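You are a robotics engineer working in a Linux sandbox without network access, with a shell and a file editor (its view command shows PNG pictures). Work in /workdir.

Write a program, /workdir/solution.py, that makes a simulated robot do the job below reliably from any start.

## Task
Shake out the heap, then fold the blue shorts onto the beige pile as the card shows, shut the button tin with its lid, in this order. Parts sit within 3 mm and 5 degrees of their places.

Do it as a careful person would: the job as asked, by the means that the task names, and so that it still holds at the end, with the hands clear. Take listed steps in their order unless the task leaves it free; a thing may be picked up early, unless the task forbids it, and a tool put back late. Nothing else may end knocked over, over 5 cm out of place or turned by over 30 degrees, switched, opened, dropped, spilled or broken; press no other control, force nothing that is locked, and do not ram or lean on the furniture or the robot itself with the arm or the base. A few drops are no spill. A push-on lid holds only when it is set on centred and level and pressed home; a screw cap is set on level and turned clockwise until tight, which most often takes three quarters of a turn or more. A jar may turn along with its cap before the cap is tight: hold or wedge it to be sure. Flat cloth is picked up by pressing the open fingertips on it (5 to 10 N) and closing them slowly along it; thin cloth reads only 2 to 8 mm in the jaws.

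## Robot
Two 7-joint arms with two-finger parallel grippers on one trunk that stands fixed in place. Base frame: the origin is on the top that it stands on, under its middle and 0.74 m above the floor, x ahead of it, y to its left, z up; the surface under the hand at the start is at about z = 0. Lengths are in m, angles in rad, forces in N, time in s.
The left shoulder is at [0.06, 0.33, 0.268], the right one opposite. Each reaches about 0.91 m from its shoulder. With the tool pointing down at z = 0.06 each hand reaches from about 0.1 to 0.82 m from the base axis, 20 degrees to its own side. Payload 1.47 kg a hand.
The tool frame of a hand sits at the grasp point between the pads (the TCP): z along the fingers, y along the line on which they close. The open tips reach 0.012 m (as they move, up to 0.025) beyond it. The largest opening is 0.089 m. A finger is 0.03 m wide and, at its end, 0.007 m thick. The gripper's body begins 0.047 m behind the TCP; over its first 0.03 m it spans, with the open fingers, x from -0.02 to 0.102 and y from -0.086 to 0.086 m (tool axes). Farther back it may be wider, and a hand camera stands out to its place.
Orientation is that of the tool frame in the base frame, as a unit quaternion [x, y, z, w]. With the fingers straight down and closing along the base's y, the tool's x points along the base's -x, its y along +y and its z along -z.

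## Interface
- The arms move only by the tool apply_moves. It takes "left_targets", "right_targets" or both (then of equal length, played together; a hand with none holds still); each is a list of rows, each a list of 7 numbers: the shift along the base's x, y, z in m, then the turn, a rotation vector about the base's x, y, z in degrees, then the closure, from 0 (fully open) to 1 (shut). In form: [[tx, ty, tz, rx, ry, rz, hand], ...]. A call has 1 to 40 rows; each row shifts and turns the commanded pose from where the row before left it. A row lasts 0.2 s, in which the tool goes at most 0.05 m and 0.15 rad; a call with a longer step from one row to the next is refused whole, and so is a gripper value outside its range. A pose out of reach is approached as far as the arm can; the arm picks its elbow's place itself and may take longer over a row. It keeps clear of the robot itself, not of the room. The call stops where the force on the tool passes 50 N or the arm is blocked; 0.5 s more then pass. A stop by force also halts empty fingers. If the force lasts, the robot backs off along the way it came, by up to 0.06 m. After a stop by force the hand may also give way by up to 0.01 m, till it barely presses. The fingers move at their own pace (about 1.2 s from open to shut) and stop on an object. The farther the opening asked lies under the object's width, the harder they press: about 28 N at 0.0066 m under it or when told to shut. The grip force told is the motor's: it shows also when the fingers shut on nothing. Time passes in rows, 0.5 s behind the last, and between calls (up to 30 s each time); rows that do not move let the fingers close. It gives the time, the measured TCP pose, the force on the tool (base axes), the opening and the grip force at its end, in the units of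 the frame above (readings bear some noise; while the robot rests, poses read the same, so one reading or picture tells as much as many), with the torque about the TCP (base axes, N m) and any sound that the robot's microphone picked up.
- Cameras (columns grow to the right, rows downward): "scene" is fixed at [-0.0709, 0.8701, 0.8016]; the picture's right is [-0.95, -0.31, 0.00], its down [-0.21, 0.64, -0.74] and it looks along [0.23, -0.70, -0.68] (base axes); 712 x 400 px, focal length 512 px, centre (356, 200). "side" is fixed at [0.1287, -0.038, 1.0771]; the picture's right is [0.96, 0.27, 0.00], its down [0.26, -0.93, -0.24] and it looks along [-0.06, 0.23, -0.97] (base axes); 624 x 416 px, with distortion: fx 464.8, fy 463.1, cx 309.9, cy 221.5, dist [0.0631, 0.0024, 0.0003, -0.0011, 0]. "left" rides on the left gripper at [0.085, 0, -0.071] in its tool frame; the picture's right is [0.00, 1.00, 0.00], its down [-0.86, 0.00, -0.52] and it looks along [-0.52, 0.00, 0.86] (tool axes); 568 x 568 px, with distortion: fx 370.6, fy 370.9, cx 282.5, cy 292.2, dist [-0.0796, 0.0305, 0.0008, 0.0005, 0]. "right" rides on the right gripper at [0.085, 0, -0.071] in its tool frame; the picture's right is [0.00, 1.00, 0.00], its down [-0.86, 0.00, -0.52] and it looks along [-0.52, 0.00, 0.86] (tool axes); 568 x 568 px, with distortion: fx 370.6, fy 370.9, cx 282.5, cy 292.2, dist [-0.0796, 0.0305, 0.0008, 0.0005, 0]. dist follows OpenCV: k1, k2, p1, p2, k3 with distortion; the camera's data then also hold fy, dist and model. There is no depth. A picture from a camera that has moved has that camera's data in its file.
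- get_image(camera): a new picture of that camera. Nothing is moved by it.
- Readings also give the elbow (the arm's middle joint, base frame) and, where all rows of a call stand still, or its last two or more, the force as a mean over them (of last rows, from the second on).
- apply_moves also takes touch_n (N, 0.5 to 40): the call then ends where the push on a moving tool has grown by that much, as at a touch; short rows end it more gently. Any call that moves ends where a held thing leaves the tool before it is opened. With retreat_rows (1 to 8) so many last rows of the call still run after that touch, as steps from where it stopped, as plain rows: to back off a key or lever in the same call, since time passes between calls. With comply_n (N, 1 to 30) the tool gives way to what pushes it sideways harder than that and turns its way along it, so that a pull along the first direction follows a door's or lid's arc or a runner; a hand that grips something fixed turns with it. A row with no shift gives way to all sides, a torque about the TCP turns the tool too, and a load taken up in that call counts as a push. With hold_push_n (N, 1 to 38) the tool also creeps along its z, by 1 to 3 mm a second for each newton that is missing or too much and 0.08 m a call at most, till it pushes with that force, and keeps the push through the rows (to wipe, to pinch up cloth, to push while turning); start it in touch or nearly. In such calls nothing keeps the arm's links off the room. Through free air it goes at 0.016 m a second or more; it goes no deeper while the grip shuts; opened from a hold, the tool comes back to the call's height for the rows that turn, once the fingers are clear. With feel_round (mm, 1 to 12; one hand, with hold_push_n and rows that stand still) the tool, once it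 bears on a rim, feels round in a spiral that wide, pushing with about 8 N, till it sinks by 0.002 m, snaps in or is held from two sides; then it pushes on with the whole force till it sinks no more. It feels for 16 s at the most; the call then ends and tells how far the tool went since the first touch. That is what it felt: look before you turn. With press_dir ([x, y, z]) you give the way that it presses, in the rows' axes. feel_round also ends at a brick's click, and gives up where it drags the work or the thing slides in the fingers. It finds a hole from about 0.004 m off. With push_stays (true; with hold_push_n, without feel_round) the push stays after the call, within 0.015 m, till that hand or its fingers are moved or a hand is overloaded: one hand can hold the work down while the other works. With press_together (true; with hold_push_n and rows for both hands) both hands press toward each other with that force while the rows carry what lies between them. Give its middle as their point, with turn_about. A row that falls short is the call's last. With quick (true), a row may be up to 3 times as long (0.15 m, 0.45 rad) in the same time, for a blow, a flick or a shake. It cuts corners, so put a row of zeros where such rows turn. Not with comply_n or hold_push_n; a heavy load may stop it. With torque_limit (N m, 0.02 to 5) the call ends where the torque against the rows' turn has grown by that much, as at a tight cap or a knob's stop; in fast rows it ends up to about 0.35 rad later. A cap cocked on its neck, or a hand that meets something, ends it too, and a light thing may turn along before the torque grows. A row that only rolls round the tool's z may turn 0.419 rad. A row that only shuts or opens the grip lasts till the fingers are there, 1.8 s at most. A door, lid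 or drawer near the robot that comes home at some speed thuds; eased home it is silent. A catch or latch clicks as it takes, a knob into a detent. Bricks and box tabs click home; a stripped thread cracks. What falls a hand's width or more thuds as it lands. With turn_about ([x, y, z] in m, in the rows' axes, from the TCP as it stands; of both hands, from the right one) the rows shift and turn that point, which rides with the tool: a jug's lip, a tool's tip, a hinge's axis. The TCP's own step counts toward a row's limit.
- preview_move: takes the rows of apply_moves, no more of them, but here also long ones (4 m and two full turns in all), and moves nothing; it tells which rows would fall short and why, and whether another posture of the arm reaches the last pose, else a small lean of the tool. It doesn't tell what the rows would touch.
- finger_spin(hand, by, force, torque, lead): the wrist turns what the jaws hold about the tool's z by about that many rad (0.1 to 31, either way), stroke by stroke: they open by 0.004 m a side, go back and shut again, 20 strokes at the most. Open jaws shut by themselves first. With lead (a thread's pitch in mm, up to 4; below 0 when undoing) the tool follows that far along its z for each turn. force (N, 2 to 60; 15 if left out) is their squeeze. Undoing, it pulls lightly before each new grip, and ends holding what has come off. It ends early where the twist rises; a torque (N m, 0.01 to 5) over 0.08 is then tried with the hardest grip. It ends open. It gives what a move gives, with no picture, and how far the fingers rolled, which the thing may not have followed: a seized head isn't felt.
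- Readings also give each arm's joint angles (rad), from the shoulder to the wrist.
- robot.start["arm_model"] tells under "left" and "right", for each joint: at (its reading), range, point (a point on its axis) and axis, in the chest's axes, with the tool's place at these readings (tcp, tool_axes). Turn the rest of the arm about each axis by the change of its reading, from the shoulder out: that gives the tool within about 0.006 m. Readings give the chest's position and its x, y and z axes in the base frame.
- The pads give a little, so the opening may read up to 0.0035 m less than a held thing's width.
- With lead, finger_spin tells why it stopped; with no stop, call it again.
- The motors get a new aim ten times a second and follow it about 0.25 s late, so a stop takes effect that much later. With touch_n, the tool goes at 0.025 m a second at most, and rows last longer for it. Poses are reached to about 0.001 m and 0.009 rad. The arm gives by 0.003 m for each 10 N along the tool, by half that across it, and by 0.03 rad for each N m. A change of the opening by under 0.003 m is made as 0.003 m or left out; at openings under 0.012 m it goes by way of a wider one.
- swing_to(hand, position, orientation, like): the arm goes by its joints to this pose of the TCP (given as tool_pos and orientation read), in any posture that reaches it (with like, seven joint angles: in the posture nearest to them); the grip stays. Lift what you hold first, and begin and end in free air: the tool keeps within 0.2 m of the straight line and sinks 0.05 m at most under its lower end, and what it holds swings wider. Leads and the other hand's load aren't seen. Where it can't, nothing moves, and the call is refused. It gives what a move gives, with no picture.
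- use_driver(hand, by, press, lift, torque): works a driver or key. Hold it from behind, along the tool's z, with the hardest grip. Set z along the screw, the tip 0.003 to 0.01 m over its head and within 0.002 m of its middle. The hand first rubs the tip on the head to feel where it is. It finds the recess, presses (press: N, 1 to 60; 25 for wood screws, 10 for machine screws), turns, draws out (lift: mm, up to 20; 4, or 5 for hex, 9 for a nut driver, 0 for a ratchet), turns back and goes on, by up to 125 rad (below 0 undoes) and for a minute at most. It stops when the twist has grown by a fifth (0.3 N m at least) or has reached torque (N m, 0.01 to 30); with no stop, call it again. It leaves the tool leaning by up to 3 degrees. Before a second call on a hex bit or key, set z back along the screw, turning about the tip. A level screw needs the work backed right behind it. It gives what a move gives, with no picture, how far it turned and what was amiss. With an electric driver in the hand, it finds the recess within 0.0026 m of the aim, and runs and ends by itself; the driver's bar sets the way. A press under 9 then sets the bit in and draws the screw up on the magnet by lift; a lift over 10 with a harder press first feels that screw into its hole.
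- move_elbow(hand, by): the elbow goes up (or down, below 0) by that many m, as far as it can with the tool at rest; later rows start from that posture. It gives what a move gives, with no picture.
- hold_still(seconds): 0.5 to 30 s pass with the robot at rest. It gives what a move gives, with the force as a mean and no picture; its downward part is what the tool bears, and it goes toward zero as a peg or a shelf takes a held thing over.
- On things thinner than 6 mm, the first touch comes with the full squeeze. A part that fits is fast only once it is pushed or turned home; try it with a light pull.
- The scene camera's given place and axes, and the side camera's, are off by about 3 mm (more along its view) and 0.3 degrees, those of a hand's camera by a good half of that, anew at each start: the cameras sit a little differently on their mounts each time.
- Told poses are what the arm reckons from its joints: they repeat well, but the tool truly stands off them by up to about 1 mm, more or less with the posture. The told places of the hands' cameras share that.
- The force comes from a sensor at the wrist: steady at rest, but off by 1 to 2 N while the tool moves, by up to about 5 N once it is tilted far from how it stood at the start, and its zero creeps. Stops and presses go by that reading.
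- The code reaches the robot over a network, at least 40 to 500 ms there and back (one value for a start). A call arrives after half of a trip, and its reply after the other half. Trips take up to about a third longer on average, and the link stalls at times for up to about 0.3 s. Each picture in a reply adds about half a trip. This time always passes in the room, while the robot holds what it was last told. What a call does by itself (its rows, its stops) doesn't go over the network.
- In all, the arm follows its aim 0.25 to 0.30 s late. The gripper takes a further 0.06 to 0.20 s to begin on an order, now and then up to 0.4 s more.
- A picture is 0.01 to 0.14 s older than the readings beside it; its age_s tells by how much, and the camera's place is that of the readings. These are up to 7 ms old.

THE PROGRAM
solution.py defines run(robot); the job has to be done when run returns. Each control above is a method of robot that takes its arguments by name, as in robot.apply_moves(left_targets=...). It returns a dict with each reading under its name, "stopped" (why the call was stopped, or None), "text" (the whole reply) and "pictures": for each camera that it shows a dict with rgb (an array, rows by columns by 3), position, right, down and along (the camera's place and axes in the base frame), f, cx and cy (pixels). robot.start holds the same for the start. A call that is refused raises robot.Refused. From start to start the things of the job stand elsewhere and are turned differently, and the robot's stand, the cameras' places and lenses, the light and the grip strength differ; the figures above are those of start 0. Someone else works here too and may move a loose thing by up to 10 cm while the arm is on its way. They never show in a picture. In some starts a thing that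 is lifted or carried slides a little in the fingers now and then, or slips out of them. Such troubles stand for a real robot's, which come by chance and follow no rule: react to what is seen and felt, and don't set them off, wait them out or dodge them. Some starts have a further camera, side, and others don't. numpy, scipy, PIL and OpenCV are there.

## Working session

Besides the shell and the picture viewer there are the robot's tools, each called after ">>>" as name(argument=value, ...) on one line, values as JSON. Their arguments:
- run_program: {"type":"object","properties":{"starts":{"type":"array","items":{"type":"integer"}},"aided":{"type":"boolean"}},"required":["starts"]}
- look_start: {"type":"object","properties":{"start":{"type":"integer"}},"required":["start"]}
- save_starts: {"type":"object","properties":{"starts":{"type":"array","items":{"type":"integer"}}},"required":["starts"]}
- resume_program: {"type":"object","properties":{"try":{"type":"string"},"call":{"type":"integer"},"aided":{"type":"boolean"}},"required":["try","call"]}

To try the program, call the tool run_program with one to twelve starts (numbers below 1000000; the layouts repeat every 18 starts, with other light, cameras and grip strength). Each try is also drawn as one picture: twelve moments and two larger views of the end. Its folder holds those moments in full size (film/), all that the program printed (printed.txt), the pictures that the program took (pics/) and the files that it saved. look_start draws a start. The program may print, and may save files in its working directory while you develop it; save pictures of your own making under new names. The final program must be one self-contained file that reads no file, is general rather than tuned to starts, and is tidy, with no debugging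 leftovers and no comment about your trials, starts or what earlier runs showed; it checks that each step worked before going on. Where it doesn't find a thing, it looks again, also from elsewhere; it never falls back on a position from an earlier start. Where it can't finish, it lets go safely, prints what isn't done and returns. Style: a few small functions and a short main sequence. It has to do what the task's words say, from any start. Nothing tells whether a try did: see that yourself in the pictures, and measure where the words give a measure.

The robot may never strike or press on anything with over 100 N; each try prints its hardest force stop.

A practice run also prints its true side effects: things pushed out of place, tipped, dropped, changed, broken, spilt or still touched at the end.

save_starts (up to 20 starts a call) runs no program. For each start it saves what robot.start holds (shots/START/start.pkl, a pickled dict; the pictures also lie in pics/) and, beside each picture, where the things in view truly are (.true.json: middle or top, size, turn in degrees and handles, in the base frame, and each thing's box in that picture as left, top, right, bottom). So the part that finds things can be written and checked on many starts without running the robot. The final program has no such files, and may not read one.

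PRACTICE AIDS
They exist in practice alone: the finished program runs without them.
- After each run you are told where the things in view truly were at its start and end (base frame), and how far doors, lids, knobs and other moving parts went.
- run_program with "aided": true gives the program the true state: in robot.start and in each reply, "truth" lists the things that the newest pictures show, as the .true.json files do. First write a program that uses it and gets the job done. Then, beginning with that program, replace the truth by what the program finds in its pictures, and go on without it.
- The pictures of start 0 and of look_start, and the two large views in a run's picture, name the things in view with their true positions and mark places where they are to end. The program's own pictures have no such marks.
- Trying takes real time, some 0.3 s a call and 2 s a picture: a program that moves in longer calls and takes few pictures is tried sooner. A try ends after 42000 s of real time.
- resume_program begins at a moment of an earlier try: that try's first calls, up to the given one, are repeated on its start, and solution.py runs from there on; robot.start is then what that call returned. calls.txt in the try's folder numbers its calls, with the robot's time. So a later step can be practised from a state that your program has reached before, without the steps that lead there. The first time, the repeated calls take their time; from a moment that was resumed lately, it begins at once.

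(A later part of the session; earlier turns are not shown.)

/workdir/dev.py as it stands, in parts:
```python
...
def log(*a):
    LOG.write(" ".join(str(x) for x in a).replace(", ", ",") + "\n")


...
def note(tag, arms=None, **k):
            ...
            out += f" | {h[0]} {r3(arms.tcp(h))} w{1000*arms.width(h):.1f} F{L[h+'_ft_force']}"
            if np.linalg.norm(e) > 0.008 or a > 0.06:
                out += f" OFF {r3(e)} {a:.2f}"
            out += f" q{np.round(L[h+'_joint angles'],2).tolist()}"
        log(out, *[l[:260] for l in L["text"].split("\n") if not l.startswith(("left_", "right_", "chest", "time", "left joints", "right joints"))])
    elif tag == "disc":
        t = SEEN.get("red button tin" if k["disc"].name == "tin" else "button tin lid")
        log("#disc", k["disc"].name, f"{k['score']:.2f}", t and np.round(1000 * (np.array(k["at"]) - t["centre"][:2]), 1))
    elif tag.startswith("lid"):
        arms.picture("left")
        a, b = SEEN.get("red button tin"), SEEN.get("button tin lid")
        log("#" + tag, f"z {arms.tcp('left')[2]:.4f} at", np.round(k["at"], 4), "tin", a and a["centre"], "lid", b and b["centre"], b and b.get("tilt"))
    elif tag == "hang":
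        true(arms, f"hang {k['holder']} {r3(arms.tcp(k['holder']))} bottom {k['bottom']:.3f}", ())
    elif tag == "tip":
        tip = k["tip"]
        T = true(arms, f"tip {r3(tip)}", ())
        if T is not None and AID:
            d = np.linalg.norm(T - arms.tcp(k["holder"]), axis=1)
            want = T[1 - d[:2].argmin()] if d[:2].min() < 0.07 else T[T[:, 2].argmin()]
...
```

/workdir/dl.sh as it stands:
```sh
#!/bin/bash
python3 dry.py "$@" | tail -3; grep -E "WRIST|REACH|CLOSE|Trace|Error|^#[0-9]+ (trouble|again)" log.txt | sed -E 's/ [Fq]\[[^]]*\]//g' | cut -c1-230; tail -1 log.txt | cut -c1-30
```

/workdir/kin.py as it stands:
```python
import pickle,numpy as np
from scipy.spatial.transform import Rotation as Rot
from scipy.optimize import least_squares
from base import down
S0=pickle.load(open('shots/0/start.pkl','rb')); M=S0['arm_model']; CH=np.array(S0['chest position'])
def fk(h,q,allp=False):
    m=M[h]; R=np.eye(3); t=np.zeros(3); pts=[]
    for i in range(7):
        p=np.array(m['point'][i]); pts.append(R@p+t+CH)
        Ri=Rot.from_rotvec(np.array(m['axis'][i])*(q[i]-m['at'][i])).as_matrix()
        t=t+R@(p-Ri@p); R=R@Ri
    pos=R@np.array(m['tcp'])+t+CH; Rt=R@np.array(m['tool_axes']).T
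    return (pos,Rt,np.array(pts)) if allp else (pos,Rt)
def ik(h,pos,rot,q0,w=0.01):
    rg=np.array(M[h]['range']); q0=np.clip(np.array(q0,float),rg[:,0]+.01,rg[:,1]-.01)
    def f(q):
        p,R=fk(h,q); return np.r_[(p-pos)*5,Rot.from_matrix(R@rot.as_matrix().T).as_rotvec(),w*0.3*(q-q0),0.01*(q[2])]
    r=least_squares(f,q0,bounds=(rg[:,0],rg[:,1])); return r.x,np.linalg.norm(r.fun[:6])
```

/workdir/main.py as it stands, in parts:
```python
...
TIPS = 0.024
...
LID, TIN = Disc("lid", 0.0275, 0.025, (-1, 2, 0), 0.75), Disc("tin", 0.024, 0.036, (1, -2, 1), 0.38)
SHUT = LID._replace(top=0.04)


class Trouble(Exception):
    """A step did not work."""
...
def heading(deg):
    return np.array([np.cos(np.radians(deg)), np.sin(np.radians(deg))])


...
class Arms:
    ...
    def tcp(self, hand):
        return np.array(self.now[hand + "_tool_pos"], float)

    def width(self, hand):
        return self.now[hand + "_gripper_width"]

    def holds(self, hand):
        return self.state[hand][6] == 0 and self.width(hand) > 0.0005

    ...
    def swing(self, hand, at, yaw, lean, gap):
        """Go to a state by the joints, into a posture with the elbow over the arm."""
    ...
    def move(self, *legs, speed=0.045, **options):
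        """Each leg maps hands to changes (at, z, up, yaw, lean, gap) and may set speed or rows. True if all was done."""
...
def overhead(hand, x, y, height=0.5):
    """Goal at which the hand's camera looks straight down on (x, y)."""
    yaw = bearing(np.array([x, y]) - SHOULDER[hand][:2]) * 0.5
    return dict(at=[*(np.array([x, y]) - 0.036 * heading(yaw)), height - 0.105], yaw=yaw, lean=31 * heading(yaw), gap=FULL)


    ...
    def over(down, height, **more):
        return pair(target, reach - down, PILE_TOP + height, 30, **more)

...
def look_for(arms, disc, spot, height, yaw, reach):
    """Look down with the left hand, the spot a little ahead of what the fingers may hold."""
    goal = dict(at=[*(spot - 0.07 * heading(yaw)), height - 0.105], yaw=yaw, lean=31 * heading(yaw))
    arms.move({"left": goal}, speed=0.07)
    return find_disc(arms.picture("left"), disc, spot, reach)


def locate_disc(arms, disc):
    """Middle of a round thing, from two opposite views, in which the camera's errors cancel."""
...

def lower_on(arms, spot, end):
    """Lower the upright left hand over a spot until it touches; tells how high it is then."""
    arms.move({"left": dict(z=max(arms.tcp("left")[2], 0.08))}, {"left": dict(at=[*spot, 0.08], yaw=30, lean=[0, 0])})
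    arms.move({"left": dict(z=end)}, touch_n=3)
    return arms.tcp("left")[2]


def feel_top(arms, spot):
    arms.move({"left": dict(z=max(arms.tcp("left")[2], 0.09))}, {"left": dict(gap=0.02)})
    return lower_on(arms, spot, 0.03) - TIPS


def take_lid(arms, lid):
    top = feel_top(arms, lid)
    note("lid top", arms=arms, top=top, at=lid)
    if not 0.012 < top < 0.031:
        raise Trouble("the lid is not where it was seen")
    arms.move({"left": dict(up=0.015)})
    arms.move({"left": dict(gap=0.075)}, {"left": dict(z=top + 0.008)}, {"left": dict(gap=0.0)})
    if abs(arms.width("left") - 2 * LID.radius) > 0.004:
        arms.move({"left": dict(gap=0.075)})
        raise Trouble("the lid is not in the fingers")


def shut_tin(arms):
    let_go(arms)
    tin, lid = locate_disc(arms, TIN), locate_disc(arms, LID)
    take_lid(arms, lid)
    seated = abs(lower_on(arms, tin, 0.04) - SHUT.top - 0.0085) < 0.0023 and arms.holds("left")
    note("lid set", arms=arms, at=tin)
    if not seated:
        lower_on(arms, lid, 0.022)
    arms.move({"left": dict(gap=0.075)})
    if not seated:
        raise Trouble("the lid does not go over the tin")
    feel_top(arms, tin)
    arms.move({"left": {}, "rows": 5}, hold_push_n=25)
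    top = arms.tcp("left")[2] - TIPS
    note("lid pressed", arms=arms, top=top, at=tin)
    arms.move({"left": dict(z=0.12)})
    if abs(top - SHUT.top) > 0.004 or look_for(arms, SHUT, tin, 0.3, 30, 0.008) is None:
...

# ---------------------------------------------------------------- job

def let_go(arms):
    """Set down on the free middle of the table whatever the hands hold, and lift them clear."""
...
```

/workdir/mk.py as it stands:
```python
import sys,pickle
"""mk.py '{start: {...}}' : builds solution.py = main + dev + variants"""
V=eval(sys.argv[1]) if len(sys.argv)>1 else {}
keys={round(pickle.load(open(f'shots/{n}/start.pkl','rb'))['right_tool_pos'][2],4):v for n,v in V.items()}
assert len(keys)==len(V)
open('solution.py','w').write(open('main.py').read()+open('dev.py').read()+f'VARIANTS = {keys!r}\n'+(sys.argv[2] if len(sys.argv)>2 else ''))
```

```bash
cd /workdir; cp main.py old/main024.py; python3 - <<'E'
s=open('main.py').read()
a=s.index('def lower_on(arms'); b=s.index('# ---------------------------------------------------------------- job')
s=s[:a]+'''def lower_on(arms, spot, end):
    """Set the upright left hand truly over a spot and lower it until it touches; tells how high it is then."""
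    arms.move({"left": dict(z=max(arms.tcp("left")[2], 0.075))}, {"left": dict(at=[*spot, 0.075], yaw=LID_YAW, lean=[0, 0])})
    arms.move({"left": dict(z=0.069)}, {"rows": 2})
    arms.move({"left": dict(at=arms.state["left"][:2] + spot - arms.tcp("left")[:2])}, {"rows": 2})
    note("lid hover", arms=arms, at=spot)
    arms.move({"left": dict(z=end)}, touch_n=3)
    return arms.tcp("left")[2]


def feel_top(arms, spot):
    arms.move({"left": dict(z=max(arms.tcp("left")[2], 0.09))}, {"left": dict(gap=0.02)})
    return lower_on(arms, spot, 0.03) - TIPS


def take_lid(arms, lid):
    """Grip the lid by its side; tells how far its middle lies from the hand's."""
    top = feel_top(arms, lid)
    note("lid top", arms=arms, top=top, at=lid)
    if not 0.012 < top < 0.031:
        raise Trouble("the lid is not where it was seen")
    arms.move({"left": dict(up=0.015)})
    arms.move({"left": dict(gap=0.075)}, {"left": dict(z=top + 0.008)}, {"left": dict(gap=0.0)})
    note("lid taken", arms=arms, at=lid)
    if abs(arms.width("left") - 2 * LID.radius) > 0.004:
        arms.move({"left": dict(gap=0.075)})
        raise Trouble("the lid is not in the fingers")
    return (lid - arms.tcp("left")[:2]) @ heading(LID_YAW) * heading(LID_YAW)


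def set_lid(arms, spot):
    """Lower the lid over the tin, and a little to each side while it bears on the rim; true if it goes over."""
    for nudge in np.array([[0, 0], [1, 0], [-1, 0], [0, 1], [0, -1]]) * 0.0015:
        above = lower_on(arms, spot + nudge, 0.04) - SHUT.top - 0.0085
        note("lid set", arms=arms, at=spot + nudge)
        if above < 0.0023:
            return above > -0.0023 and arms.holds("left")
    return False


def shut_tin(arms):
    let_go(arms)
    arms.swing("left", **overhead("left", 0.32, 0.42, 0.42))
    tin, lid = locate_disc(arms, TIN), locate_disc(arms, LID)
    seated = set_lid(arms, tin - take_lid(arms, lid))
    if not seated:
        lower_on(arms, lid, 0.022)
    arms.move({"left": dict(gap=0.075)})
    if not seated:
        raise Trouble("the lid does not go over the tin")
    feel_top(arms, tin)
    arms.move({"left": {}, "rows": 5}, hold_push_n=25)
    top = arms.tcp("left")[2] - TIPS
    note("lid pressed", arms=arms, top=top, at=tin)
    arms.move({"left": dict(z=0.12)})
    if abs(top - SHUT.top) > 0.004 or look_for(arms, SHUT, tin, 0.3, LID_YAW, 0.008) is None:
        raise Trouble("the lid does not sit on the tin")


'''+s[b:]
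s=s.replace("SHUT = LID._replace(top=0.04)\n","SHUT = LID._replace(top=0.04)\nLID_YAW = 30\n")
open('main.py','w').write(s)
d=open('dev.py').read()
d=d.replace('''    elif tag.startswith("lid"):
''','''    elif tag in ("lid hover", "lid taken"):
        log("#" + tag, np.round(1000 * (arms.tcp("left")[:2] - k["at"]), 1), "cmd", np.round(1000 * (arms.state["left"][:2] - k["at"]), 1))
    elif tag.startswith("lid"):
''').replace('''f"z {arms.tcp('left')[2]:.4f} at", np.round(k["at"], 4),''','''f"z {arms.tcp('left')[2]:.4f} off", np.round(1000 * (arms.tcp("left")[:2] - k["at"]), 1), "at", np.round(k["at"], 4),''')
open('dev.py','w').write(d)
E
python3 mk.py "{}" "
def fold_shorts(arms): pass
"
```

```text
(no output)
```

>>> run_program(starts=[0,5,8,16,1,2,7,10], aided=true)

```text
start 0: the program ran to its end; ended at 81 s after 45 calls; force stops 0; side effects: none; picture: runs/026_start0/film.png
truly, at the start (base frame, m): blue shorts middle [0.283, 0.048, 0.029], its own corners (two of the hem, then the upper outer ends) [[0.33, 0.019, 0.001], [0.309, 0.113, 0.001], [0.295, 0.149, 0.036], [0.327, 0.046, 0.003]], the middle of its top edge [0.265, 0.134, 0.042], 20% lying open; red button tin middle [0.3, 0.502, 0.018], turned 54.0 degrees; button tin lid middle [0.396, 0.44, 0.016], turned 83.0 degrees; lid mat middle [0.396, 0.44, 0.004], turned 83.0 degrees
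truly, at the end (base frame, m): blue shorts middle [0.283, 0.048, 0.029], its own corners (two of the hem, then the upper outer ends) [[0.33, 0.019, 0.001], [0.309, 0.113, 0.001], [0.295, 0.149, 0.036], [0.327, 0.046, 0.003]], the middle of its top edge [0.265, 0.134, 0.042], 20% lying open; red button tin middle [0.301, 0.502, 0.018], turned 54.0 degrees; button tin lid middle [0.3, 0.503, 0.032], turned 84.0 degrees; lid mat middle [0.396, 0.44, 0.004], turned 83.0 degrees; red band t-shirt middle [0.023, 0.573, 0.037], its own corners (two of the hem, then the upper outer ends) [[-0.036, 0.547, 0.001], [0.014, 0.594, 0.001], [0.128, 0.561, 0.006], [0.049, 0.532, 0.001]], the middle of its top edge [0.035, 0.559, 0.076], 16% lying open; folded shorts middle [0.309, -0.264, 0.032], turned 86.0 degrees; folded shorts middle [0.304, -0.259, 0.016], turned 83.0 degrees; linen board middle [0.304, -0.261, 0.004], turned 85.0 degrees
finished

start 5: the program ran to its end; ended at 86 s after 45 calls; force stops 0; side effects: none; picture: runs/026_start5/film.png
truly, at the start (base frame, m): blue shorts middle [0.277, 0.072, 0.029], its own corners (two of the hem, then the upper outer ends) [[0.23, 0.101, 0.001], [0.251, 0.007, 0.001], [0.265, -0.029, 0.036], [0.233, 0.074, 0.003]], the middle of its top edge [0.295, -0.014, 0.042], 20% lying open; red button tin middle [0.3, 0.454, 0.018], turned 117.0 degrees; button tin lid middle [0.425, 0.48, 0.016], turned 87.0 degrees; red band t-shirt middle [0.023, 0.573, 0.037], its own corners (two of the hem, then the upper outer ends) [[-0.036, 0.547, 0.001], [0.014, 0.594, 0.001], [0.128, 0.561, 0.006], [0.049, 0.532, 0.001]], the middle of its top edge [0.035, 0.559, 0.076], 16% lying open
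truly, at the end (base frame, m): blue shorts middle [0.277, 0.072, 0.029], its own corners (two of the hem, then the upper outer ends) [[0.23, 0.101, 0.001], [0.251, 0.007, 0.001], [0.265, -0.029, 0.036], [0.233, 0.074, 0.003]], the middle of its top edge [0.295, -0.014, 0.042], 20% lying open; red button tin middle [0.301, 0.454, 0.018], turned 117.0 degrees; button tin lid middle [0.301, 0.454, 0.032], turned 87.0 degrees; lid mat middle [0.425, 0.48, 0.004], turned 87.0 degrees; folded shorts middle [0.312, -0.335, 0.032], turned 98.0 degrees; red band t-shirt middle [0.023, 0.573, 0.037], its own corners (two of the hem, then the upper outer ends) [[-0.036, 0.547, 0.001], [0.014, 0.594, 0.001], [0.128, 0.561, 0.006], [0.049, 0.532, 0.001]], the middle of its top edge [0.035, 0.559, 0.076], 16% lying open; folded shorts middle [0.305, -0.331, 0.016], turned 95.0 degrees; linen board middle [0.306, -0.333, 0.004], turned 97.0 degrees
finished

start 8: the program ran to its end; ended at 63 s after 45 calls; force stops 0; side effects: none; picture: runs/026_start8/film.png
truly, at the start (base frame, m): blue shorts middle [0.285, 0.035, 0.031], its own corners (two of the hem, then the upper outer ends) [[0.333, 0.023, 0.001], [0.321, 0.154, 0.002], [0.218, 0.158, 0.006], [0.196, 0.008, 0.004]], the middle of its top edge [0.26, 0.102, 0.001], 18% lying open; red button tin middle [0.295, 0.497, 0.018], turned 83.0 degrees; button tin lid middle [0.401, 0.433, 0.016], turned 76.0 degrees; red band t-shirt middle [0.023, 0.573, 0.037], its own corners (two of the hem, then the upper outer ends) [[-0.036, 0.547, 0.001], [0.015, 0.594, 0.001], [0.129, 0.561, 0.006], [0.049, 0.532, 0.001]], the middle of its top edge [0.035, 0.559, 0.076], 16% lying open
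truly, at the end (base frame, m): blue shorts middle [0.285, 0.035, 0.031], its own corners (two of the hem, then the upper outer ends) [[0.333, 0.023, 0.001], [0.321, 0.154, 0.002], [0.218, 0.158, 0.006], [0.196, 0.008, 0.004]], the middle of its top edge [0.26, 0.102, 0.001], 18% lying open; red button tin middle [0.295, 0.497, 0.018], turned 83.0 degrees; button tin lid middle [0.295, 0.498, 0.032], turned 76.0 degrees; lid mat middle [0.401, 0.433, 0.004], turned 76.0 degrees; red band t-shirt middle [0.023, 0.573, 0.037], its own corners (two of the hem, then the upper outer ends) [[-0.036, 0.547, 0.001], [0.015, 0.594, 0.001], [0.129, 0.561, 0.006], [0.049, 0.532, 0.001]], the middle of its top edge [0.035, 0.559, 0.076], 16% lying open; folded shorts middle [0.324, -0.365, 0.032], turned 94.0 degrees; folded shorts middle [0.317, -0.36, 0.016], turned 91.0 degrees; linen board middle [0.318, -0.363, 0.004], turned 93.0 degrees
finished

start 16: the program ran to its end; ended at 75 s after 45 calls; force stops 0; side effects: none; picture: runs/026_start16/film.png
truly, at the start (base frame, m): blue shorts middle [0.277, 0.072, 0.029], its own corners (two of the hem, then the upper outer ends) [[0.23, 0.101, 0.001], [0.251, 0.007, 0.001], [0.265, -0.029, 0.036], [0.233, 0.074, 0.003]], the middle of its top edge [0.295, -0.014, 0.042], 20% lying open; red button tin middle [0.28, 0.468, 0.018], turned 98.0 degrees; button tin lid middle [0.415, 0.505, 0.016], turned 115.0 degrees; red band t-shirt middle [0.023, 0.573, 0.037], its own corners (two of the hem, then the upper outer ends) [[-0.036, 0.547, 0.001], [0.014, 0.594, 0.001], [0.128, 0.561, 0.006], [0.049, 0.532, 0.001]], the middle of its top edge [0.035, 0.559, 0.076], 16% lying open
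truly, at the end (base frame, m): blue shorts middle [0.277, 0.072, 0.029], its own corners (two of the hem, then the upper outer ends) [[0.23, 0.101, 0.001], [0.251, 0.007, 0.001], [0.265, -0.029, 0.036], [0.233, 0.074, 0.003]], the middle of its top edge [0.295, -0.014, 0.042], 20% lying open; red button tin middle [0.28, 0.468, 0.018], turned 97.0 degrees; button tin lid middle [0.28, 0.469, 0.032], turned 113.0 degrees; lid mat middle [0.415, 0.505, 0.004], turned 115.0 degrees; red band t-shirt middle [0.023, 0.573, 0.037], its own corners (two of the hem, then the upper outer ends) [[-0.036, 0.547, 0.001], [0.014, 0.594, 0.001], [0.128, 0.561, 0.006], [0.049, 0.532, 0.001]], the middle of its top edge [0.035, 0.559, 0.076], 16% lying open; folded shorts middle [0.314, -0.282, 0.032], turned 98.0 degrees; folded shorts middle [0.307, -0.278, 0.016], turned 95.0 degrees; linen board middle [0.308, -0.281, 0.004], turned 97.0 degrees
finished

start 1: the program ran to its end; ended at 69 s after 45 calls; force stops 0; side effects: none; picture: runs/026_start1/film.png
truly, at the start (base frame, m): blue shorts middle [0.283, 0.048, 0.029], its own corners (two of the hem, then the upper outer ends) [[0.33, 0.018, 0.001], [0.31, 0.113, 0.001], [0.295, 0.149, 0.036], [0.327, 0.046, 0.003]], the middle of its top edge [0.266, 0.133, 0.042], 20% lying open; red button tin middle [0.28, 0.463, 0.018], turned 74.0 degrees; button tin lid middle [0.424, 0.44, 0.016], turned 74.0 degrees; red band t-shirt middle [0.023, 0.573, 0.037], its own corners (two of the hem, then the upper outer ends) [[-0.036, 0.547, 0.001], [0.015, 0.594, 0.001], [0.129, 0.561, 0.006], [0.049, 0.532, 0.001]], the middle of its top edge [0.035, 0.559, 0.076], 16% lying open
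truly, at the end (base frame, m): blue shorts middle [0.283, 0.048, 0.029], its own corners (two of the hem, then the upper outer ends) [[0.33, 0.018, 0.001], [0.31, 0.113, 0.001], [0.295, 0.149, 0.036], [0.327, 0.046, 0.003]], the middle of its top edge [0.266, 0.133, 0.042], 20% lying open; red button tin middle [0.281, 0.465, 0.018], turned 74.0 degrees; button tin lid middle [0.281, 0.465, 0.032], turned 73.0 degrees; lid mat middle [0.424, 0.44, 0.004], turned 74.0 degrees; red band t-shirt middle [0.023, 0.573, 0.037], its own corners (two of the hem, then the upper outer ends) [[-0.036, 0.547, 0.001], [0.015, 0.594, 0.001], [0.129, 0.561, 0.006], [0.049, 0.532, 0.001]], the middle of its top edge [0.035, 0.559, 0.076], 16% lying open; folded shorts middle [0.307, -0.371, 0.032], turned 89.0 degrees; folded shorts middle [0.301, -0.366, 0.016], turned 86.0 degrees; linen board middle [0.302, -0.368, 0.004], turned 88.0 degrees
finished

start 2: the program ran to its end; ended at 76 s after 45 calls; force stops 0; side effects: none; picture: runs/026_start2/film.png
truly, at the start (base frame, m): blue shorts middle [0.283, 0.048, 0.029], its own corners (two of the hem, then the upper outer ends) [[0.33, 0.019, 0.001], [0.309, 0.113, 0.001], [0.295, 0.149, 0.036], [0.327, 0.046, 0.003]], the middle of its top edge [0.265, 0.134, 0.042], 20% lying open; red button tin middle [0.279, 0.472, 0.018], turned 106.0 degrees; button tin lid middle [0.428, 0.473, 0.016], turned 102.0 degrees; red band t-shirt middle [0.023, 0.573, 0.037], its own corners (two of the hem, then the upper outer ends) [[-0.036, 0.547, 0.001], [0.014, 0.594, 0.001], [0.128, 0.561, 0.006], [0.049, 0.532, 0.001]], the middle of its top edge [0.035, 0.559, 0.076], 16% lying open
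truly, at the end (base frame, m): blue shorts middle [0.283, 0.048, 0.029], its own corners (two of the hem, then the upper outer ends) [[0.33, 0.019, 0.001], [0.309, 0.113, 0.001], [0.295, 0.149, 0.036], [0.327, 0.046, 0.003]], the middle of its top edge [0.265, 0.134, 0.042], 20% lying open; red button tin middle [0.28, 0.472, 0.018], turned 106.0 degrees; button tin lid middle [0.279, 0.473, 0.032], turned 102.0 degrees; lid mat middle [0.428, 0.473, 0.004], turned 102.0 degrees; red band t-shirt middle [0.023, 0.573, 0.037], its own corners (two of the hem, then the upper outer ends) [[-0.036, 0.547, 0.001], [0.014, 0.594, 0.001], [0.128, 0.561, 0.006], [0.049, 0.532, 0.001]], the middle of its top edge [0.035, 0.559, 0.076], 16% lying open; folded shorts middle [0.305, -0.327, 0.032], turned 94.0 degrees; folded shorts middle [0.299, -0.322, 0.016], turned 91.0 degrees; linen board middle [0.299, -0.325, 0.004], turned 92.0 degrees
finished

start 7: the program ran to its end; ended at 64 s after 45 calls; force stops 0; side effects: none; picture: runs/026_start7/film.png
truly, at the start (base frame, m): blue shorts middle [0.283, 0.048, 0.029], its own corners (two of the hem, then the upper outer ends) [[0.33, 0.018, 0.001], [0.31, 0.113, 0.001], [0.295, 0.149, 0.036], [0.327, 0.046, 0.003]], the middle of its top edge [0.266, 0.133, 0.042], 20% lying open; red button tin middle [0.257, 0.46, 0.018], turned 69.0 degrees; button tin lid middle [0.367, 0.451, 0.016], turned 100.0 degrees; red band t-shirt middle [0.023, 0.573, 0.037], its own corners (two of the hem, then the upper outer ends) [[-0.036, 0.547, 0.001], [0.015, 0.594, 0.001], [0.129, 0.561, 0.006], [0.049, 0.532, 0.001]], the middle of its top edge [0.035, 0.559, 0.076], 16% lying open
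truly, at the end (base frame, m): blue shorts middle [0.283, 0.048, 0.029], its own corners (two of the hem, then the upper outer ends) [[0.33, 0.018, 0.001], [0.31, 0.113, 0.001], [0.295, 0.149, 0.036], [0.327, 0.046, 0.003]], the middle of its top edge [0.266, 0.133, 0.042], 20% lying open; red button tin middle [0.26, 0.462, 0.018], turned 69.0 degrees; button tin lid middle [0.26, 0.462, 0.032], turned 101.0 degrees; lid mat middle [0.367, 0.451, 0.004], turned 100.0 degrees; red band t-shirt middle [0.023, 0.573, 0.037], its own corners (two of the hem, then the upper outer ends) [[-0.036, 0.547, 0.001], [0.015, 0.594, 0.001], [0.129, 0.561, 0.006], [0.049, 0.532, 0.001]], the middle of its top edge [0.035, 0.559, 0.076], 16% lying open; folded shorts middle [0.319, -0.299, 0.032], turned 93.0 degrees; folded shorts middle [0.313, -0.293, 0.016], turned 91.0 degrees; linen board middle [0.314, -0.296, 0.004], turned 92.0 degrees
finished

start 10: the program ran to its end; ended at 83 s after 45 calls; force stops 0; side effects: none; picture: runs/026_start10/film.png
truly, at the start (base frame, m): blue shorts middle [0.277, 0.072, 0.029], its own corners (two of the hem, then the upper outer ends) [[0.23, 0.101, 0.001], [0.251, 0.007, 0.001], [0.265, -0.029, 0.036], [0.233, 0.074, 0.003]], the middle of its top edge [0.295, -0.014, 0.042], 20% lying open; red button tin middle [0.292, 0.499, 0.018], turned 74.0 degrees; button tin lid middle [0.428, 0.5, 0.016], turned 100.0 degrees; red band t-shirt middle [0.023, 0.573, 0.037], its own corners (two of the hem, then the upper outer ends) [[-0.036, 0.547, 0.001], [0.015, 0.594, 0.001], [0.129, 0.561, 0.006], [0.049, 0.532, 0.001]], the middle of its top edge [0.035, 0.559, 0.076], 16% lying open
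truly, at the end (base frame, m): blue shorts middle [0.277, 0.072, 0.029], its own corners (two of the hem, then the upper outer ends) [[0.23, 0.101, 0.001], [0.251, 0.007, 0.001], [0.265, -0.029, 0.036], [0.233, 0.074, 0.003]], the middle of its top edge [0.295, -0.014, 0.042], 20% lying open; red button tin middle [0.293, 0.499, 0.018], turned 75.0 degrees; button tin lid middle [0.293, 0.499, 0.032], turned 100.0 degrees; lid mat middle [0.428, 0.5, 0.004], turned 100.0 degrees; red band t-shirt middle [0.023, 0.573, 0.037], its own corners (two of the hem, then the upper outer ends) [[-0.036, 0.547, 0.001], [0.015, 0.594, 0.001], [0.129, 0.561, 0.006], [0.049, 0.532, 0.001]], the middle of its top edge [0.035, 0.559, 0.076], 16% lying open; folded shorts middle [0.319, -0.373, 0.032], turned 93.0 degrees; folded shorts middle [0.313, -0.368, 0.016], turned 91.0 degrees; linen board middle [0.314, -0.37, 0.004], turned 92.0 degrees
finished
```

```bash
cd /workdir; for s in 0 5 8 16 1 2 7 10; do echo == $s; grep -E "^#(lid|[0-9]+ trouble)" runs/026_start$s/log.txt | sed -E 's/#lid //; s/ +/ /g; s/0\./\./g; s/ tin \[([^]]*),.018\] lid.*/ T\1/' | tr '\n' '|' | cut -c1-700; echo; done
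```

```text
== 0
hover [-.1 .3] cmd [. .9]|top z .0495 off [-.1 .6] at [.395 .4413] T.3,.502|taken [-. .1] cmd [-.1 .6]|hover [-.1 -.2] cmd [.1 .2]|set z .0483 off [.2 .2] at [.2984 .5022] T.3,.502|hover [-.1 . ] cmd [ .1 -. ]|pressed z .0652 off [1.6 .6] at [.2983 .5022] T.301,.502|

== 5
hover [ .3 -.1] cmd [.8 .1]|top z .0498 off [.4 .4] at [.4257 .4797] T.3,.454|taken [-.3 -.3] cmd [.4 .4]|hover [.1 . ] cmd [.5 .7]|set z .0495 off [-.4 .5] at [.3003 .4533] T.3,.454|hover [.7 .2] cmd [. .9]|pressed z .0649 off [1.7 1.4] at [.3006 .4535] T.301,.454|

== 8
hover [ . -.3] cmd [.3 1.1]|top z .0504 off [ .8 -.1] at [.4019 .4335] T.295,.497|taken [ . -.3] cmd [ .8 -.1]|hover [ .3 -.4] cmd [.7 .1]|set z .0495 off [ . -.2] at [.2951 .4976] T.295,.497|hover [-.1 -.6] cmd [-.2 -.7]|pressed z .0658 off [1.2 .6] at [.2952 .4977] T.295,.497|

== 16
hover [.2 .3] cmd [ .9 -.6]|top z .0498 off [.2 1.1] at [.4143 .5059] T.28,.468|taken [ .2 -.3] cmd [.2 1.1]|hover [.2 .3] cmd [.4 1.3]|set z .0485 off [.9 .3] at [.2796 .4686] T.28,.468|hover [-.2 .2] cmd [ .2 -.2]|pressed z .0653 off [.8 .5] at [.2796 .4686] T.28,.468|

== 1
hover [-.3 .1] cmd [ .4 -.1]|top z .0494 off [ .4 -. ] at [.4229 .4406] T.28,.463|taken [-. -.2] cmd [ .4 -. ]|hover [-. -.4] cmd [.1 .4]|set z .0493 off [-.3 .4] at [.2789 .4633] T.28,.463|hover [.9 .4] cmd [.6 .2]|pressed z .0653 off [3.6 1.2] at [.279 .4633] T.281,.465|

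== 2
hover [.2 .7] cmd [.5 1.7]|top z .0498 off [-.4 .5] at [.4291 .4728] T.279,.472|taken [-.5 -.4] cmd [-.4 .5]|hover [.2 .6] cmd [-.4 .6]|set z .0489 off [-.2 .5] at [.28 .4722] T.279,.472|hover [ .1 -.2] cmd [-.1 .2]|pressed z .0652 off [.4 .3] at [.2805 .4725] T.28,.472|

== 7
hover [-.4 .3] cmd [ .5 -.3]|top z .0496 off [-.5 -.2] at [.3673 .4494] T.257,.46|taken [-.3 .4] cmd [-.5 -.2]|hover [.2 .1] cmd [-.1 -.1]|set z .0487 off [.3 . ] at [.2578 .4593] T.258,.46|hover [ .3 -. ] cmd [-.4 . ]|pressed z .0646 off [2.2 2.1] at [.2578 .4593] T.26,.462|

== 10
hover [.3 .5] cmd [-.2 .7]|top z .0501 off [-.6 .5] at [.428 .5004] T.292,.499|taken [-.2 .3] cmd [-.6 .5]|hover [-.3 .1] cmd [-.8 .3]|set z .0491 off [. .4] at [.2923 .4992] T.293,.499|hover [-.2 .1] cmd [ .1 -. ]|pressed z .0658 off [.1 .8] at [.2923 .4992] T.293,.499|
```

```bash
cd /workdir; cat > t2.py <<'E'
import numpy as np
G={}; exec(open('main.py').read(),G)
for r in (0.10,0.12,0.14,0.16,0.18,0.2,0.22):
    R=G['attitude']('right',np.array([0.06+r,-0.33,0.07,0,0,0]))
    print(r,np.round(np.degrees(np.arccos(-R.apply([0,0,1])[2])),1))
E
python3 t2.py; cat mock.py fake.py
```

```text
0.1 22.0
0.12 18.0
0.14 13.0
0.16 9.0
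0.18 5.0
0.2 1.0
0.22 0.0
"""kinematic dry run: checks row limits, reach and joint ranges"""
import sys,pickle,json,runpy,numpy as np,cv2
from scipy.spatial.transform import Rotation as Rot
import kin
class Refused(Exception): pass
class Mock:
    Refused=Refused
    def __init__(s,n,truth=None):
        s.start=pickle.load(open(f'shots/{n}/start.pkl','rb')); s.n=n; s.t=0
        s.q={h:np.array(s.start[h+'_joint angles']) for h in('left','right')}
        s.p={h:np.array(s.start[h+'_tool_pos']) for h in s.q}; s.r={h:Rot.from_quat(s.start[h+'_orientation']) for h in s.q}; s.g={h:0 for h in s.q}
        s.truth=truth; s.poly=np.array([[0.2,-0.05],[0.38,-0.08],[0.36,0.18],[0.22,0.2]])
    def reply(s,warn=''):
        d={'stopped':None,'text':warn,'time':s.t,'pictures':{}}
        for h in s.q:
            d.update({h+'_tool_pos':s.p[h].tolist(),h+'_orientation':s.r[h].as_quat().tolist(),h+'_gripper_width':max(0.089*(1-s.g[h]),0.004),h+'_ft_force':[0,0,0],h+'_joint angles':s.q[h].tolist()})
        return d
    def swing_to(s,hand,position,orientation,like):
        s.p[hand]=np.array(position); s.r[hand]=Rot.from_quat(orientation); s.q[hand],e=kin.ik(hand,s.p[hand],s.r[hand],like); s.t+=3.5
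        return s.reply()
    def apply_moves(s,left_targets=None,right_targets=None,quick=False,**kw):
        warn={}; T={h:t for h,t in(('left',left_targets),('right',right_targets)) if t}
        n=len(next(iter(T.values()))); assert n<=40 and all(len(t)==n for t in T.values())
        assert not(quick and 'hold_push_n' in kw)
        for i in range(n):
            for h,t in T.items():
                r=np.array(t[i]); k=3 if quick else 1
                assert np.linalg.norm(r[:3])<=0.05*k+1e-9 and np.radians(np.linalg.norm(r[3:6]))<=0.15*k+1e-9 and 0<=r[6]<=1,r
                s.p[h]=s.p[h]+r[:3]; s.r[h]=Rot.from_rotvec(r[3:6],degrees=True)*s.r[h]; s.g[h]=r[6]
                if np.abs(r[:6]).max()>1e-9:
                    q0=s.q[h].copy()
                    s.q[h],e=kin.ik(h,s.p[h],s.r[h],q0)
                    if s.q[h][5]<0.35: warn['w'+h]=f'WRIST {h} {s.q[h][5]:.2f} at {np.round(s.p[h],2)}'
                    if e>0.02: warn[h]=f'REACH {h} {e:.2f} at {np.round(s.p[h],2)} q{np.round(s.q[h],1)}'
            d=s.clear()
            if d[0]<0.0: warn['c']=f'CLOSE {d[0]:.3f} {d[1]}'
        s.t+=0.2*n+0.8
        return s.reply(' '.join(warn.values()))
    def balls(s,h):
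        p,R,P=kin.fk(h,s.q[h],True); B=[]
        for a,b,r,nm in((P[0]-[0,0,0.25],P[1],0.065,'base'),(P[1],P[3],0.06,'upper'),(P[3],P[4],0.055,'fore'),(P[4],p-0.247*R[:,2],0.055,'wrist'),(p-0.247*R[:,2],p-0.07*R[:,2],0.045,'hand'),(p+R@[0.03,0,-0.08],p+R@[0.09,0,-0.07],0.02,'cam'),(p-0.05*R[:,2],p+0.015*R[:,2],0.02,'finger')):
            B+=[(a+(b-a)*t,r,nm) for t in np.linspace(0,1,5)]
        return B
    def clear(s):
        a,b=s.balls('left'),s.balls('right')
        D=np.linalg.norm(np.array([x[0] for x in a])[:,None]-np.array([x[0] for x in b])[None],axis=2)-np.array([x[1] for x in a])[:,None]-np.array([x[1] for x in b])[None]
        i,j=np.unravel_index(D.argmin(),D.shape); return D.min(),(a[i][2],b[j][2])
    def get_image(s,camera):
        s.t+=0.35; p=dict(s.start['pictures'][camera])
        if camera in s.q:
            R=s.r[camera]; p.update(position=s.p[camera]+R.apply([0.085,0,-0.071]),right=R.apply([0,1,0]),down=R.apply([-0.857,0,-0.515]),along=R.apply([-0.515,0,0.857]))
            from lib import proj
            im=np.full((568,568,3),(160,90,40),np.uint8)
            o='left' if camera=='right' else 'right'
            P=np.c_[s.poly,np.zeros(len(s.poly))]
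            if s.p[o][2]>0.65: P=s.p[o]+np.array([[0,0,0],[0.1,0,-0.3],[0,0,-0.6],[-0.1,0,-0.3]])
            cv2.fillPoly(im,[np.clip(proj(p,P),-2000,2000).astype(np.int32)],(90,105,130)); p['rgb']=im
        out={'pictures':{camera:p},'text':'taken','stopped':None}
        if s.truth: out['truth']=s.truth(s)
        return out
    def hold_still(s,seconds): s.t+=seconds; return s.reply()
    def move_elbow(s,hand,by): s.t+=1.5; return s.reply()


# ======== kinematic rehearsal: no cloth is touched
STAGE = {"n": 0}
_survey = survey


def survey(arms, pile, y, thickness=0.005, hands=HANDS):
    arms.move({h: overhead(h, 0.32, y + 0.17 * SIDE[h]) if len(hands) > 1 else overhead(h, 0.25, y, 0.56) for h in hands}, speed=0.08)
    STAGE["n"] += 1
    if STAGE["n"] == 1:
        return np.hypot(GX - 0.28, (GY - 0.08) * 0.8) < 0.1
    if STAGE["n"] == 2 and P.get("fail"):
        P["fail"] = 0; STAGE["n"] = 1
        return np.hypot(GX - 0.28, (GY - 0.08) * 0.8) < 0.1
    if STAGE["n"] == 2:
        return Frame([P.get("wx", 0.185), y + P.get("wy", 0.03)], P.get("wa", 0)).mask(np.vstack([HALF, HALF[::-1] * [1, -1]])) & (GX < 0.51)
    if STAGE["n"] == 3:
        return Frame([WAIST_X, y], P["angle"]).mask(np.vstack([HALF, HALF[::-1] * [1, -1]])) & (GX < 0.51)
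    return Frame([WAIST_X, y - 0.12], P["angle"]).mask(HALF) & (GX < 0.51)


def lower_edge(pic, empty):
    return np.full(GX.shape, 0.08)


def lowest_tip(pics, empties):
    return np.array([HANG_AT[0] + P.get("dx", 0), HANG_AT[1] + P.get("dy", 0), 0.08])


AID = False
CAP = 999
Arms.width = lambda self, hand: 0.003
_goal = Arms.goal


def goal(self, hand, **k):
    s = _goal(self, hand, **k)
    if REAL and s[1] > -0.15 and s[1] < 0.27 and 0.13 < s[0] < 0.45:
        s[2] = max(s[2], 0.17 if s[0] > 0.2 or s[1] > -0.1 else 0)
    return s


Arms.goal = goal
_move = Arms.move


def move(self, *legs, **k):
    k.pop("hold_push_n", None); k.pop("push_stays", None); k.pop("touch_n", None)
    return _move(self, *legs, **k)


Arms.move = move
REAL = True
_blue = blue


def blue(pic, least):
    return _blue(pic, least) * (least > -0.1)


def shut_tin(arms):
    pass
```

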